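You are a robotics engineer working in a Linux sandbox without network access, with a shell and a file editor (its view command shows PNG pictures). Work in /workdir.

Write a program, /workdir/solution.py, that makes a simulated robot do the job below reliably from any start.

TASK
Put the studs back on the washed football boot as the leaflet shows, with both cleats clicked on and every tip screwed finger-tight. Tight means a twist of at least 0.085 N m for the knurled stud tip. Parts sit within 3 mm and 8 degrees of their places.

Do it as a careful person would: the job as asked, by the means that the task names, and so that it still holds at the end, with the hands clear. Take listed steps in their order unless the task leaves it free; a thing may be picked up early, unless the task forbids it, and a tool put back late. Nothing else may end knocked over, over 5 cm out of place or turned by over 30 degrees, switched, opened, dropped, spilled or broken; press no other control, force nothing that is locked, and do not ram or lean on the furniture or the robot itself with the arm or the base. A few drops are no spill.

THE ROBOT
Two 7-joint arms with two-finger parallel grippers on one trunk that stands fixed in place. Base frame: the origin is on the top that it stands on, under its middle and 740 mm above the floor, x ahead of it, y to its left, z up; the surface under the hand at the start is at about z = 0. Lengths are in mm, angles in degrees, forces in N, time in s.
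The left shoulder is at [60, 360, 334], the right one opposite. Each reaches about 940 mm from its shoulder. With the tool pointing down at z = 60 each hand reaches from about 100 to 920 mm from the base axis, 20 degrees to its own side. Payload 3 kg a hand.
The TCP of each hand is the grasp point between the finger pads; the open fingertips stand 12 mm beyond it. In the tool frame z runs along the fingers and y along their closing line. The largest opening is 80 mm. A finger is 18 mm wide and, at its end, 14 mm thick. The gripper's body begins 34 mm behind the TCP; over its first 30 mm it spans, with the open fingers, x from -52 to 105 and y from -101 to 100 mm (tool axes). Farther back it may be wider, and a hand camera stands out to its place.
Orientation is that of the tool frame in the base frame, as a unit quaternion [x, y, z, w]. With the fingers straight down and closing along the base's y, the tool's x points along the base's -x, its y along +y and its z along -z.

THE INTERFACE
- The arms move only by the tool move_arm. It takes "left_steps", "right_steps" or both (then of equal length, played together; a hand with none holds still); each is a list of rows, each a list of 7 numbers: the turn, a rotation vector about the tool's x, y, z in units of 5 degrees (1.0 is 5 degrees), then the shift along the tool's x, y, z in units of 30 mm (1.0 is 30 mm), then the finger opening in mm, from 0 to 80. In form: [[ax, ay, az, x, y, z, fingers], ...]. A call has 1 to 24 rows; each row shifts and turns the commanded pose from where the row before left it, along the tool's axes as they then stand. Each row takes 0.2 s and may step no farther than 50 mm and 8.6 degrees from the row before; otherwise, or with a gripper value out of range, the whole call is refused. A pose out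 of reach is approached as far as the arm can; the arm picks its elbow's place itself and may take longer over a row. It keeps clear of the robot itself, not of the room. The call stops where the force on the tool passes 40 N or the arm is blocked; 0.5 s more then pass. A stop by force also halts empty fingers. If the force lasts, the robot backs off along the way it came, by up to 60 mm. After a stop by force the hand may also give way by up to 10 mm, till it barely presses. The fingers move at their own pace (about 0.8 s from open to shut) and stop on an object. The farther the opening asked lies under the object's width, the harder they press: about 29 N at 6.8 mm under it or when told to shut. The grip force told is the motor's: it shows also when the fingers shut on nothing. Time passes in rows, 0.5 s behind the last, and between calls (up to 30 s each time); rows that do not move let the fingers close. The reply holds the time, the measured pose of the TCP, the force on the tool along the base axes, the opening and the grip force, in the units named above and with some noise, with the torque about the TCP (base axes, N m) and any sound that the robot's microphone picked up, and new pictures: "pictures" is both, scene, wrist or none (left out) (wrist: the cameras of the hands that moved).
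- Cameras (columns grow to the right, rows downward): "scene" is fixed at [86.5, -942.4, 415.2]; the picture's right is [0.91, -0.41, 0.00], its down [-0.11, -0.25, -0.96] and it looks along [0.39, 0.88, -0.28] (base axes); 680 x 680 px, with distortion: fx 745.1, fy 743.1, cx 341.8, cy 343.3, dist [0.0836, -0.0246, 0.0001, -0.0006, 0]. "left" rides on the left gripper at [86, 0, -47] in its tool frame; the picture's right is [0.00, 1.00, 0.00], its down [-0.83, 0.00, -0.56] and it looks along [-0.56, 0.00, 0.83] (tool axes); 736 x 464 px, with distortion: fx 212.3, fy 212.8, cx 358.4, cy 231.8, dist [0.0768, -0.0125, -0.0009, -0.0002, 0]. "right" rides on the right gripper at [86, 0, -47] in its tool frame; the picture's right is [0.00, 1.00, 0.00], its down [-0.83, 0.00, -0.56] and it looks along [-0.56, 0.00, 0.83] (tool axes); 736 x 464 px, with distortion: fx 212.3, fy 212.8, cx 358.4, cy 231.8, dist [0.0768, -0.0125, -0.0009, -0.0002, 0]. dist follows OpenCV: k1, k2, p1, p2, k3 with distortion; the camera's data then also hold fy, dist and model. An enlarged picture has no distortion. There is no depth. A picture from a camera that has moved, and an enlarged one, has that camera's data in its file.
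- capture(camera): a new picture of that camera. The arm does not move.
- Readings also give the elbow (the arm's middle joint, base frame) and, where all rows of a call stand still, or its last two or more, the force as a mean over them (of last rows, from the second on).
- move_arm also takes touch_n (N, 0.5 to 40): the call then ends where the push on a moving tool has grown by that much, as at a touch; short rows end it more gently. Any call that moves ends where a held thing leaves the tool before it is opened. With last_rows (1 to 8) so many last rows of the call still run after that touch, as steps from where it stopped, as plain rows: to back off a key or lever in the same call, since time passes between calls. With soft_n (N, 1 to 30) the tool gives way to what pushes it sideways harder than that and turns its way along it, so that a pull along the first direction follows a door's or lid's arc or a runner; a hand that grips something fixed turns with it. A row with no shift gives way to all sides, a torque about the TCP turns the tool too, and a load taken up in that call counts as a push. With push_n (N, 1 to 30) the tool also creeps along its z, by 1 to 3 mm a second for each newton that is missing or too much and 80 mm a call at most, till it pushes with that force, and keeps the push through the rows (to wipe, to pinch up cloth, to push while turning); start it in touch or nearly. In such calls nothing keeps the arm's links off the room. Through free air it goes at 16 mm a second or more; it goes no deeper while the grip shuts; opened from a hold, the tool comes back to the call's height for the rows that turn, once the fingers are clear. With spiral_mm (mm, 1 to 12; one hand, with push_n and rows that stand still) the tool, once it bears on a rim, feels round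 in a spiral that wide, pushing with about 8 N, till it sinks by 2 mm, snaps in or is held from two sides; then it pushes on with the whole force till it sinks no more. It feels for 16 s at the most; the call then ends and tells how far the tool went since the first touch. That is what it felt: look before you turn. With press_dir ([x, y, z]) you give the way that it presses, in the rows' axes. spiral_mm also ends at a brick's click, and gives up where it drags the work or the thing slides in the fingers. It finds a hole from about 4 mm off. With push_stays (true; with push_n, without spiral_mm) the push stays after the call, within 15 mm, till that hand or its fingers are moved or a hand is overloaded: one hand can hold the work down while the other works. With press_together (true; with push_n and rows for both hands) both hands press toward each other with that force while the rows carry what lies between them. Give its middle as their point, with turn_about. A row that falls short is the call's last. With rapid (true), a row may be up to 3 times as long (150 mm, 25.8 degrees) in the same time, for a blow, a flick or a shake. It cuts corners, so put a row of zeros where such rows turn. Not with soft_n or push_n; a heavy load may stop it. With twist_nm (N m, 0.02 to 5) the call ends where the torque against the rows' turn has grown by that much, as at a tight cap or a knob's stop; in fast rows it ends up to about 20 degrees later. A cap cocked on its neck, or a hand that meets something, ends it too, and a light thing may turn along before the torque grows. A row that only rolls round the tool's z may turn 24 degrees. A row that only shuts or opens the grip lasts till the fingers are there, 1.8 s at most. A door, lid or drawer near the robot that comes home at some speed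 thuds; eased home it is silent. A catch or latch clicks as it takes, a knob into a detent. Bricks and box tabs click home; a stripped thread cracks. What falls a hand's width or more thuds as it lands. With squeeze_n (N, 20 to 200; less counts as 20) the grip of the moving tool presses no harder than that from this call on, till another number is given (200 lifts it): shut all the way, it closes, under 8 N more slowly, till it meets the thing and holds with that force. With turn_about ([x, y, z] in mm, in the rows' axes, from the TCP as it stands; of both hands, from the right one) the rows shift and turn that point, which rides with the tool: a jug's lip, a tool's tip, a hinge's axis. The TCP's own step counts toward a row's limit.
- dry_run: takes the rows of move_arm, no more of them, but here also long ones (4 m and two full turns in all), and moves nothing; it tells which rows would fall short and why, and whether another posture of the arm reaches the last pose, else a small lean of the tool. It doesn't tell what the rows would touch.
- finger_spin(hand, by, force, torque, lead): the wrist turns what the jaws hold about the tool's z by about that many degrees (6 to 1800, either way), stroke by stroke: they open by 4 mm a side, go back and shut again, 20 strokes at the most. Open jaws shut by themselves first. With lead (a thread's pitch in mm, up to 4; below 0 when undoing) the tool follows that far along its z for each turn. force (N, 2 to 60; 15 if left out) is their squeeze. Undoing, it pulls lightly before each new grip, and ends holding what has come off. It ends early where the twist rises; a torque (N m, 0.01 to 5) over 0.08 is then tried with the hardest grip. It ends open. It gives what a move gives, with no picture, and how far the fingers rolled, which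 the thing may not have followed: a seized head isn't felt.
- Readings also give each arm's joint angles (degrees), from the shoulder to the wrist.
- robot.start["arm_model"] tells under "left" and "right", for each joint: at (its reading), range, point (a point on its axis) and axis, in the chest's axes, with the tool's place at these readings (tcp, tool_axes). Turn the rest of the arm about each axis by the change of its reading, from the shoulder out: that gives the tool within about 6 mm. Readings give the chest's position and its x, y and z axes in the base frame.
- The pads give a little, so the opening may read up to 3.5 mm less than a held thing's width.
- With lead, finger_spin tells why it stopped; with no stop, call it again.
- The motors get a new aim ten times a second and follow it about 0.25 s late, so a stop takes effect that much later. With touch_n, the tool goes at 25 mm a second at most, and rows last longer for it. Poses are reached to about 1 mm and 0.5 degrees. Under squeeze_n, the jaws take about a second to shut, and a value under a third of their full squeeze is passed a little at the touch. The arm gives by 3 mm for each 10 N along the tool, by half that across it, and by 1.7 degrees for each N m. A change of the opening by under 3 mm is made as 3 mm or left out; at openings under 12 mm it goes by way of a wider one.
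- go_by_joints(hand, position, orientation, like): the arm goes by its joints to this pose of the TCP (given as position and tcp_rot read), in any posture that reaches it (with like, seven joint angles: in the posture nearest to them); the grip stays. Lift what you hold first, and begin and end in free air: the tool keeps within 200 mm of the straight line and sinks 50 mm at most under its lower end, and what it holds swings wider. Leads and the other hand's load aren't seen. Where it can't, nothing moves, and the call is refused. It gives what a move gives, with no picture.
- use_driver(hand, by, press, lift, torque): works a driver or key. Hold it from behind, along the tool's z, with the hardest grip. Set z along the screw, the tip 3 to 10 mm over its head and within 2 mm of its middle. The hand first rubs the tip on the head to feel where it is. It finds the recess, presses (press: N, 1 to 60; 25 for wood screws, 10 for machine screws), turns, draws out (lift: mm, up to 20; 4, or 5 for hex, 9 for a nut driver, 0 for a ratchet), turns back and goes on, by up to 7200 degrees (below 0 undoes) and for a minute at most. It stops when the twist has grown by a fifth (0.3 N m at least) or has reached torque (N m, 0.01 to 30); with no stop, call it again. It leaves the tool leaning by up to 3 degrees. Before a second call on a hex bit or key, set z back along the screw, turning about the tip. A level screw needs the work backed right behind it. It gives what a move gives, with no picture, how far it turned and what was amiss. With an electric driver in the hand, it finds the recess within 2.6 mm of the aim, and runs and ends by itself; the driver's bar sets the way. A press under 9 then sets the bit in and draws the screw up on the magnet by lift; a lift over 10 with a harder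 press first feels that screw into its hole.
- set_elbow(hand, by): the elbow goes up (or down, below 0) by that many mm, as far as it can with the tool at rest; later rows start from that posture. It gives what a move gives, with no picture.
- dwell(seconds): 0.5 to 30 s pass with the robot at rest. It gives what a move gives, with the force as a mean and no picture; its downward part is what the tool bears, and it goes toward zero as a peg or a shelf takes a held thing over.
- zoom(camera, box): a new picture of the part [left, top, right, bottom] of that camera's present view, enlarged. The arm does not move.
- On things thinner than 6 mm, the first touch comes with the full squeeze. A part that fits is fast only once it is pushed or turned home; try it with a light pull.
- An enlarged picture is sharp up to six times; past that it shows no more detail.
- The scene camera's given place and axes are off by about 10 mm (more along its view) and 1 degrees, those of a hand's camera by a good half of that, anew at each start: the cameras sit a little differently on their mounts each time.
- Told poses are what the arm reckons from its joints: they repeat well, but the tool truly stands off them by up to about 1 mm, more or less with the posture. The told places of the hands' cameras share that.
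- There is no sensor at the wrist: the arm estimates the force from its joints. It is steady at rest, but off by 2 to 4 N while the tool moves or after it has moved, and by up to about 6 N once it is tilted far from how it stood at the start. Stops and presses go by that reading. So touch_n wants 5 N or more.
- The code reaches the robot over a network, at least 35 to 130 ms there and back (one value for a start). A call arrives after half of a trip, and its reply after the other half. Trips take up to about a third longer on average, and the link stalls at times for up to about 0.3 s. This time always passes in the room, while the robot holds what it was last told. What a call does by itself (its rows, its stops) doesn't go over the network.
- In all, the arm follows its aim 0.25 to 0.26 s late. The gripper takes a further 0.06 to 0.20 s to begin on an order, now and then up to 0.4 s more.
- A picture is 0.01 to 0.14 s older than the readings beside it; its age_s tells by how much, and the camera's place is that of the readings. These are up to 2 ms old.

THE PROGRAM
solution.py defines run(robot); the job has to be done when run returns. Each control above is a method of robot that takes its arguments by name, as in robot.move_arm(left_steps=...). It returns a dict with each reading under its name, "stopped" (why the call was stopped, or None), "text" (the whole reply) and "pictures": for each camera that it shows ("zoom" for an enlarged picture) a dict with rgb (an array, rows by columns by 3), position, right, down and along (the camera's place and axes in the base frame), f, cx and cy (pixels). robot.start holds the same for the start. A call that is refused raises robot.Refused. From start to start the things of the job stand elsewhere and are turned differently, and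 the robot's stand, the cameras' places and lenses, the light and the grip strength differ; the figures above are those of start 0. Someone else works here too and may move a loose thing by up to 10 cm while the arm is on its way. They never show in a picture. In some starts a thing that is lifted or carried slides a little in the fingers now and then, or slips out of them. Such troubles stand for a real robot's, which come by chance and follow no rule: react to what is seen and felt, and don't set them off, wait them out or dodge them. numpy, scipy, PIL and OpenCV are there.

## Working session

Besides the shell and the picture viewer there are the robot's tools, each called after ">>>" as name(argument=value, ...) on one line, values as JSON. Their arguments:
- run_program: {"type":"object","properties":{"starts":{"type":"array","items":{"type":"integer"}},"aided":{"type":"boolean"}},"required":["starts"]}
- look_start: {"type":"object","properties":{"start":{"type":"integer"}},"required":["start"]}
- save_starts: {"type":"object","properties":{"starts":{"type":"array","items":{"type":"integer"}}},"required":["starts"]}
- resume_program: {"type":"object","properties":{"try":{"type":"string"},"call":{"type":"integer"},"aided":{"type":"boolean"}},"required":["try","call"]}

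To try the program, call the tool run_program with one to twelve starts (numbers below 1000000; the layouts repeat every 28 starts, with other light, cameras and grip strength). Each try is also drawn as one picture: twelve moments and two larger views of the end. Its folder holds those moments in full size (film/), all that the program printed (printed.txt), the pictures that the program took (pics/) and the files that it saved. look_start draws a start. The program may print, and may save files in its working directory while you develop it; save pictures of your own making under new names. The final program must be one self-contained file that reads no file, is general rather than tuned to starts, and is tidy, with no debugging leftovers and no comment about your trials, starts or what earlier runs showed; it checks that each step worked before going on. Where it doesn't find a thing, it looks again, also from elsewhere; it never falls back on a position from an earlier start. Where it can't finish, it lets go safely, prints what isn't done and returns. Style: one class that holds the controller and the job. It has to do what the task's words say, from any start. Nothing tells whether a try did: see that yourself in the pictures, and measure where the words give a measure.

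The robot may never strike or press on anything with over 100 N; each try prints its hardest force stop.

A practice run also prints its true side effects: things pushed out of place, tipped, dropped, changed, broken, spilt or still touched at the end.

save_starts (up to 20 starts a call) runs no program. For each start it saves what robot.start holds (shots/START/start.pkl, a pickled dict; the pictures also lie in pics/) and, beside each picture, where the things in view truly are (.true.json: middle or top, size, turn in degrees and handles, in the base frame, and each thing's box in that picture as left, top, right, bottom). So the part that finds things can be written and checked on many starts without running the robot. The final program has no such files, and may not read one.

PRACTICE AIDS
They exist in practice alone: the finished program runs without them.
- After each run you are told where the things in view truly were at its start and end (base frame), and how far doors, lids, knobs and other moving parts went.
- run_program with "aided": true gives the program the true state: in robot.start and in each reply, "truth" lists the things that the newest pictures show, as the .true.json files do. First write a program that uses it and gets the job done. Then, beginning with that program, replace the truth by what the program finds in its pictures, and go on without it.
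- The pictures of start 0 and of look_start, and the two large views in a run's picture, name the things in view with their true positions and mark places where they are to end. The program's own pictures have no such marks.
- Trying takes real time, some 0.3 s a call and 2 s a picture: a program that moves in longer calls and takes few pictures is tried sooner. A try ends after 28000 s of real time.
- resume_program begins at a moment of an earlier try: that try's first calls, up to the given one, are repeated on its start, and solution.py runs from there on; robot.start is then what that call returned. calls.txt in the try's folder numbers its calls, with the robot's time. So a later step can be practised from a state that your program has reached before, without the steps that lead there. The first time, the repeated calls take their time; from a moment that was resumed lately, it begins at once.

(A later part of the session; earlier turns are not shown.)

```bash
cd /workdir && sed -n 1,380p job.py
```

```text
"""Puts the cleats, collars and tips back on a football boot that stands sole up.

Lengths are in mm, angles in degrees; places are in the base frame unless a name says otherwise.
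"""
import itertools

import cv2
import numpy as np
from scipy.optimize import least_squares, minimize
from scipy.spatial import ConvexHull
from scipy.spatial.distance import cdist
from scipy.spatial.transform import Rotation

HANDS = ("left", "right")
UP = np.array([0.0, 0.0, 1.0])

# The arms: link offsets in each link's own axes, and the signs that mirror the left arm's joints.
UPPER_ARM = np.array([82.5, 0.0, 316.0])
FOREARM = np.array([-82.5, 0.0, 384.0])
WRIST = np.array([-88.0, 0.0, 207.0])
MIRROR = {"left": np.array([-1, 1, -1, 1, -1, 1, -1]), "right": np.ones(7)}
FINGERTIP = 12.0
PARKED = np.array([0.0, -40, 0, 65, 0, 90, -30])
# Balls (x, y, z, radius) that enclose a hand with its camera, in the tool frame.
PALM = np.array([[0, y, z, 48] for y in (-65, 0, 65) for z in (-60, -110)]
                + [[0, -35, -10, 32], [0, 35, -10, 32], [90, 0, -67, 24], [50, 0, -80, 24]], float)

# The leaflet: the lean of its face, and its green drawings as (across, up the face, half width, half height).
LEAFLET_LEAN = np.radians(63.0)
DRAWINGS = np.array([[152, 197, 46, 19], [58, 182, 48, 27], [-67, 174, 37, 23], [-173, 170, 24, 23],
                     [134, 51, 68, 30], [32, 39, 38, 27], [-53, 74, 48, 20], [-151, 68, 47, 16]])

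# The wooden boards and the plate of the boot's stand: length, width and height, and the level that parts stand on.
BOARDS = {"peg board": (200, 100, 12, 16), "block": (150, 100, 18, 18)}
PLATE = (100, 154, 10, 10)

# The boot, from its middle, with the heel toward +y: its seats, the height of a bush's rim and of the sole, the
# stand's bolts, and sections of its body as (y, half width, level where it narrows, underside, half width there).
BUSHES = np.array([[-21, 91, 150.0], [21, 91, 150.0], [-28, -5, 146.4], [28, -5, 146.4],
                   [-29, -50, 146.4], [29, -50, 146.4]])
PEGS = np.array([[0, -27, 147.3], [-3, -90, 147.3]])
RIM = 1.1
SOLE = 141.0
BOLTS = np.array([[x, y, 12] for x in (-38, 38) for y in (-9, 119)])
SECTIONS = [(-131, 8, 115, 110, 4), (-120, 25, 116, 105, 14), (-100, 38, 118, 97, 16), (-70, 46, 116, 86, 18),
            (-45, 48, 112, 75, 20), (-20, 46, 106, 63, 20), (10, 43, 98, 41, 18), (80, 39, 98, 42, 23),
            (100, 37, 98, 42, 20), (115, 29, 98, 43, 13), (125, 16, 100, 55, 6), (130, 6, 100, 95, 3)]

# The leaflet's steps, in their order.
STEPS = [(kind, seat) for kind, seats in (("cleat", PEGS), ("orange", BUSHES[:2]), ("tip", BUSHES[:2]),
                                          ("white", BUSHES[2:]), ("tip", BUSHES[2:])) for seat in seats]
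NAMES = {"cleat": "cleat", "orange": "orange collar", "white": "white collar", "tip": "tip"}
# How far the top of each part stands over its seat's top when it is home.
TOPS = {"cleat": 10.0, "orange": 4.1, "white": 4.1, "tip": 14.5}
# Screwing: the thread's pitch, and the twists (N m) that are asked for, the second if the fingers slip at the first.
PITCH = 0.8
TWISTS = (0.105, 0.09)
# Tilts of the tool for grips at the table, and places to look down on, from the boot's middle.
TILTS = (0, 8, -8, 16, -16, 24, -24, -30, 30, -36, 37, 44, 47, 50, 55, 60)
ROOMY = 4.0
LOOKOUTS = [np.array([[-100, 0], [70, 250], [120, 0], [70, -250]]),
            np.array([[-90, 170], [170, 150], [170, -150], [-90, -170]]),
            np.array([[20, 430], [230, 380], [300, 100], [20, -430]])]

# The parts: (radius, height) outlines about their middles; the tilts at which they can rest; the height of the
# body that the pads take; how far above a standing part's foot the fingertips stay; the opening that they read.
SHAPES = {
    "cleat": {"profile": np.array([[0, -1], [3.2, -1], [3.2, -7], [6.5, -7], [6.95, -6.5], [6.95, 1], [4.3, 6.95],
                                   [0, 6.95]]),
              "tilts": (0, 90, 113, 180), "grip": -3.0, "fingertips": 1.5, "width": 12.8},
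    "orange": {"profile": np.array([[5.5, -4.3], [6.2, -5], [8.3, -5], [8.95, -4.3], [8.95, 4.3], [8.3, 5], [6.2, 5],
                                    [5.5, 4.3]]),
               "tilts": (0, 90), "grip": 0.0, "fingertips": 2.0, "width": 16.7},
    "white": {"profile": np.array([[5.5, -2.8], [6.2, -3.5], [8.3, -3.5], [8.95, -2.8], [8.95, 2.8], [8.3, 3.5],
                                   [6.2, 3.5], [5.5, 2.8]]),
              "tilts": (0, 90), "grip": 0.0, "fingertips": 1.3, "width": 16.7},
    "tip": {"profile": np.array([[0, -8], [2.45, -8], [2.45, -2.5], [6.85, -2.5], [6.85, 5.5], [4.4, 8], [0, 8]]),
            "tilts": (0, 51, 90, 135, 180), "grip": 1.5, "fingertips": 6.8, "width": 12.6},
}


class Trouble(Exception):
    """A step did not work."""
< truncated lines 150-190 >
...., axis, axis] = 1
        matrix[..., i, i] = matrix[..., j, j] = np.cos(angle)
        matrix[..., j, i] = np.sin(angle)
        matrix[..., i, j] = -np.sin(angle)
        return matrix

    def attitude(self, yaw, tilt=0.0, bank=0.0):
        """The tool pointing down, turned by yaw, tilted about its closing line (above 0 lifts the camera) and banked."""
        return self.turn(2, yaw) @ self.turn(1, 180 + tilt) @ self.turn(0, bank)

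    @staticmethod
    def unit(vector):
        return vector / np.maximum(np.linalg.norm(vector, axis=-1, keepdims=True), 1e-9)

    @staticmethod
    def angle_between(first, second):
        return np.degrees(Rotation.from_matrix(first.T @ second).magnitude())

    # ------------------------------------------------------------------ kinematics

    def links(self, hand, joints):
        """Places of elbow, wrist and TCP, and the axes of each link, for rows of joint angles."""
        angles = np.atleast_2d(joints) * MIRROR[hand]
        axes = list(itertools.accumulate((self.turn(2 - k % 2, angles[:, k]) for k in range(7)), np.matmul))
        elbow = self.shoulder[hand] + axes[2] @ UPPER_ARM
        wrist = elbow + axes[3] @ FOREARM
        return elbow, wrist, wrist + axes[5] @ WRIST, axes

    def postures(self, hand, place, axes, margin=5.0):
        """Rows of joint angles that reach a pose, found for a fine series of angles of the last joint."""
        last = np.arange(-209.0, 209.0, 1.5)
        sixth = axes @ self.turn(2, -last)
        reach = place - sixth @ WRIST - self.shoulder[hand]
        upper, fore = np.linalg.norm(UPPER_ARM), np.linalg.norm(FOREARM)
        straight = np.arctan2(UPPER_ARM[0], UPPER_ARM[2]) - np.arctan2(FOREARM[0], FOREARM[2])
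        found = []
        with np.errstate(invalid="ignore"):
            bend = np.degrees(straight + np.arccos(((reach ** 2).sum(1) - upper ** 2 - fore ** 2) / (2 * upper * fore)))
            in_fourth = self.turn(1, -bend) @ UPPER_ARM + FOREARM
            in_sixth = np.einsum("nji,nj->ni", sixth, reach)
            sine = np.degrees(np.arcsin(-in_sixth[:, 1] / in_fourth[:, 0]))
            for roll in (sine, 180 - sine):
                pitch = np.degrees(np.arctan2(in_fourth[:, 0] * np.cos(np.radians(roll)), in_fourth[:, 2])
                                   - np.arctan2(in_sixth[:, 0], in_sixth[:, 2]))
                third = sixth @ self.turn(1, -pitch) @ self.turn(2, -roll) @ self.turn(1, -bend)
                for sign in (1, -1):
                    first_three = np.degrees([np.arctan2(sign * third[:, 1, 2], sign * third[:, 0, 2]),
                                              sign * np.arccos(third[:, 2, 2]),
                                              np.arctan2(sign * third[:, 2, 1], -sign * third[:, 2, 0])])
                    angles = (np.array([*first_three, bend, roll, pitch]).T + 180) % 360 - 180
                    found.append(np.c_[angles, last] * MIRROR[hand])
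        found = np.vstack(found)
        low, high = self.limits[hand].T
        return found[((found > low + margin) & (found < high - margin)).all(1)]

    def strain(self, hand, joints):
        """How awkward postures are: a swung elbow, a rolled forearm and joints near their limits count."""
        joints = np.atleast_2d(joints)
        low, high = self.limits[hand].T
        room = np.minimum(joints - low, high - joints)
        near = (np.clip(1 - room / [25, 25, 25, 14, 25, 25, 30], 0, None) ** 2).sum(1)
        return (joints[:, 0] / 150) ** 4 + (joints[:, 2] / 70) ** 2 + (joints[:, 4] / 70) ** 2 + 4 * near

    def follow(self, hand, joints, poses):
        """The postures that carry one posture on through nearby poses, till a limit is in the way."""
        chain = [joints]
        low, high = self.limits[hand].T
        for place, goal in poses:
            for _ in range(3):
                elbow, wrist, tcp, axes = self.links(hand, joints)
                hinges = np.array([axes[k][0][:, 2 - k % 2] for k in range(7)]) * MIRROR[hand][:, None]
                levers = tcp - np.vstack([[self.shoulder[hand]] * 3, elbow, wrist, wrist, tcp])
                jacobian = np.c_[np.cross(hinges, levers), 300 * hinges].T
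                miss = np.r_[place - tcp[0], 300 * Rotation.from_matrix(goal @ axes[6][0].T).as_rotvec()]
                joints = joints + np.degrees(np.linalg.pinv(jacobian) @ miss)
            if np.linalg.norm(miss) > 1 or (joints < low + 3).any() or (joints > high - 3).any() \
                    or abs(joints - chain[-1]).max() > 15:
                break
            chain.append(joints)
        return np.array(chain)

    # ------------------------------------------------------------------ clearances

    @staticmethod
    def box_points(low, high, spacing):
        """Points on the faces of a box."""
        counts = [int(np.ceil((b - a) / spacing)) + 1 for a, b in zip(low, high)]
        grid = np.array(list(itertools.product(*map(np.linspace, low, high, counts))))
        return grid[((grid == low) | (grid == high)).any(1)]

    def gripper_shell(self):
        """Points on the gripper's body, its fittings and its camera, in the tool frame."""
        body = self.box_points([-1, -102, -104], [1, 102, -34], 14)
        body = np.vstack([np.c_[share * np.interp(body[:, 2], [-104, -34], [30, 20]), body[:, 1:]][
            (abs(share) == 1) | (body[:, 2] == -34) | (abs(body[:, 1]) == 102)] for share in (-1, -0.33, 0.33, 1)])
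        camera = self.box_points([-13, -14, -13], [13, 14, 13], 13) @ self.turn(1, 34) + [91.5, 0, -67.5]
        rod = np.linspace([30, 0, -90], [80, 0, -68], 5)
        flange = [[45 * np.cos(a), 45 * np.sin(a), z] for a in np.radians(range(0, 360, 20)) for z in (-107, -125, -143, -160)]
        return np.unique(np.vstack([body, camera, rod, flange, self.box_points([-53, -17, -81], [-31, 17, -45], 12),
                                    self.box_points([-42, -91, -145], [42, -45, -108], 23),
                                    self.box_points([-6, 45, -128], [6, 104, -104], 20)]), axis=0)

    def hand_points(self, opening):
        """Points on the whole hand at this opening, in the tool frame."""
        finger = np.vstack([self.box_points([-9, 0, -6], [9, 14.5, FINGERTIP], 9),
                            self.box_points([-10, 10, -34], [10, 26, -20], 20), [[-10, 21, -13], [10, 21, -13]]])
        finger = finger + [0, opening / 2, 0]
        return np.vstack([self.shell, finger, finger * [1, -1, 1]])

    def arm_balls(self, hand, joints):
        """Balls that enclose the moving links: their middles for each posture, and their radii."""
        elbow, wrist, tcp, axes = self.links(hand, joints)
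        shoulder = np.broadcast_to(self.shoulder[hand], elbow.shape)
        layout = [(shoulder, 1, [0, 55, 0], 68), (shoulder, 1, [0, -55, 0], 68), (shoulder, 1, [0, 0, 100], 72),
                  (shoulder, 2, [0, 0, 190], 68), (shoulder, 2, [35, 0, 255], 72),
                  (elbow, 3, [0, 50, 0], 64), (elbow, 3, [0, -50, 0], 64), (elbow, 3, [-55, 0, 65], 72),
                  (wrist, 4, [0, 0, -255], 64), (wrist, 4, [0, 0, -190], 66),
                  *[(wrist, 4, [0, y, z], 50) for y in (-65, 0, 65) for z in (-130, -65)],
                  *[(wrist, 4, [0, y, 0], 50) for y in (-75, -30, 30, 75)],
                  (wrist, 5, [-44, 0, 0], 52), (tcp, 6, [0, 0, -190], 50), (tcp, 6, [0, 0, -235], 50)]
        return (np.stack([origin + axes[link] @ offset for origin, link, offset, _ in layout], axis=1),
                np.array([radius for *_, radius in layout], float))

    @staticmethod
    def box_distance(points, low, high):
        beyond = np.maximum(np.subtract(low, points), np.subtract(points, high))
        return np.linalg.norm(np.maximum(beyond, 0), axis=-1) + np.minimum(beyond.max(-1), 0)

    @staticmethod
    def rod_distance(points, start, end, radius):
        start, span = np.asarray(start, float), np.subtract(end, start)
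        share = np.clip((points - start) @ span / (span @ span), 0, 1)
        return np.linalg.norm(points - start - share[..., None] * span, axis=-1) - radius

    def local(self, points, pose):
        """Points in the frame of a thing that stands on the table at (x, y, yaw)."""
        return (points - [pose[0], pose[1], 0]) @ self.turn(2, pose[2])

    def placed(self, points, pose):
        """Points of a thing's own frame in the base frame."""
        return points @ self.turn(2, -pose[2]) + [pose[0], pose[1], 0]

    @staticmethod
    def hull_planes(sections):
        """The planes that bound the boot's body between these sections."""
        corners = [(side * x, y, z) for y, width, level, underside, narrow in sections for side in (-1, 1)
                   for x, z in ((width, SOLE), (width, level), (narrow, underside))]
        return np.unique(ConvexHull(corners).equations.round(3), axis=0)

    def boot_distance(self, points):
        """Distance to the boot and its post."""
        own = self.local(points, self.boot)
        found = np.minimum(self.box_distance(own, [-48, -131, 41], [48, 130, SOLE]),
                           self.box_distance(own, [-10, 49, 0], [10, 81, 60]))
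        near = own[found < 30]
        body = np.min([(near @ planes[:, :3].T + planes[:, 3]).max(1) for planes in self.hulls], axis=0)
        found[found < 30] = np.maximum(found[found < 30], np.minimum(body, self.box_distance(near, [-10, 49, 0], [10, 81, 60])))
        return found

    def stud_distance(self, points):
        """Distance to the space that the studs take up."""
        if self.boot is None:
            return np.full(points.shape[:-1], 99.0)
        return self.box_distance(self.local(points, self.boot), [-38, -100, 140], [38, 100, 164])

    def leaflet_distance(self, points):
        """Distance to the leaflet, taken as a solid wedge whose face rises from the frame's y axis."""
        own = self.local(points, self.leaflet)
        face = own[..., 2] * np.cos(LEAFLET_LEAN) - own[..., 0] * np.sin(LEAFLET_LEAN)
        return np.maximum(face, self.box_distance(own, [0, -212, -20], [200, 212, 267]))

    def room_distance(self, points):
        """Distance to the tall things: wall, camera mast, arm bases, boot and leaflet."""
        found = [self.rod_distance(points, [-10, 0, 0], [-10, 0, 40], 62),
                 self.box_distance(points, [-125, -30, 80], [68, 30, 112]),
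                 self.rod_distance(points, [-20, 0, 110], [-200, 0, 800], 30),
                 self.box_distance(points, [-260, -90, 800], [-50, 90, 1000])]
        if self.boot is not None:
            found += [self.boot[0] + 480 - points[..., 0], self.boot_distance(points),
                      np.maximum(self.boot[1] + 720 - points[..., 1], points[..., 2] - 280)]
        if self.leaflet is not None:
            found.append(self.leaflet_distance(points))
        else:
            found.append(np.maximum(points[..., 2] - 275, 330 - points[..., 0]))
        return np.minimum.reduce(found)

    def base_distance(self, hand, points):
        """Distance to the fixed foot and the column of an arm."""
        x, y, z = self.shoulder[hand]
        return np.minimum(self.rod_distance(points, [x, y, 0], [x, y, z], 70),
                          self.box_distance(points, [x - 155, y - 97, -20], [x + 73, y + 97, 25]))

    def slabs(self):
        """The poses and sizes of the boards and of the plate of the boot's stand."""
        plate = np.r_[self.placed(np.array([0, 55, 0]), self.boot)[:2], self.boot[2]]
        return [(pose, BOARDS[name]) for name, pose in self.boards.items()] + [(plate, PLATE)]

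    def low_distance(self, points, spare=None):
        """Distance to the slabs, the stand's bolts and the small parts, but for those at the spared place."""
        small = [part["at"] for part in self.loose if spare is None or np.linalg.norm((part["at"] - spare)[:2]) > 9]
        small = np.vstack([*small, self.placed(BOLTS - 4 * UP, self.boot)])
        found = [cdist(points.reshape(-1, 3), small).min(1).reshape(points.shape[:-1]) - 10]
        for pose, size in self.slabs():
            half = np.divide(size[:3], [2, 2, 1])
            found.append(self.box_distance(self.local(points, pose), -half, half))
        return np.minimum.reduce(found)

    def hand_clearance(self, places, axes, opening):
        """The least distance of the hand to the tall things and the arm bases, for each pose."""
        points = np.einsum("nij,kj->nki", axes, self.hand_points(opening)) + places[:, None]
        return np.minimum.reduce([self.room_distance(points), *(self.base_distance(h, points) for h in HANDS)]).min(1)

    def arm_clearance(self, hand, joints, partner):
        """The least distance of the arm's links to the room, the robot and the other arm, for each posture."""
        balls, radii = self.arm_balls(hand, joints)
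        _, _, tcp, axes = self.links(hand, joints)
        other = self.other(hand)
        gaps = [(np.minimum.reduce([self.room_distance(balls), balls[..., 2] - 25, self.base_distance(other, balls)])
                 - radii).min(1),
                (self.base_distance(hand, balls[:, 10:]) - radii[10:]).min(1) + 15]
        palm = np.einsum("nij,kj->nki", axes[6], PALM[:, :3]) + tcp[:, None]
        gaps.append(self.ball_gap(palm, PALM[:, 3], balls[:, :5], radii[:5]) + 15)
        gaps.append(self.ball_gap(*self.all_balls(hand, joints), *self.all_balls(other, partner)) - 10)
        return np.minimum.reduce(gaps)

    def all_balls(self, hand, joints):
        """Balls that enclose the arm and its hand."""
        balls, radii = self.arm_balls(hand, joints)
        _, _, tcp, axes = self.links(hand, joints)
        palm = np.einsum("nij,kj->nki", axes[6], PALM[:, :3]) + tcp[:, None]
        return np.concatenate([balls, palm], axis=1), np.r_[radii, PALM[:, 3]]

    @staticmethod
    def ball_gap(first, first_radii, second, second_radii):
        gaps = np.linalg.norm(first[:, :, None] - second[:, None], axis=-1) - first_radii[:, None] - second_radii
        return gaps.min((1, 2))

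    def free_air(self, hand, joints):
        """The clearance of arm, hand and load on a journey, for each posture."""
        _, _, tcp, axes = self.links(hand, joints)
        points = np.einsum("nij,kj->nki", axes[6], self.hand_points(self.opening[hand])[::3]) + tcp[:, None]
        points = np.concatenate([points, (tcp + 24 * axes[6][:, :, 2])[:, None]], axis=1)
        gaps = [self.room_distance(points), self.stud_distance(points), points[..., 2] - 15,
                *(self.base_distance(h, points) for h in HANDS)]
        return np.minimum(np.minimum.reduce(gaps).min(1), self.arm_clearance(hand, joints, self.joints(self.other(hand))))

    # ------------------------------------------------------------------ moves

    @staticmethod
    def other(hand):
        return HANDS[hand == "left"]

    def joints(self, hand):
        return np.array(self.state[f"{hand}_joint angles"], float)

    def pose(self, hand):
        return (np.array(self.state[f"{hand}_position"], float),
```

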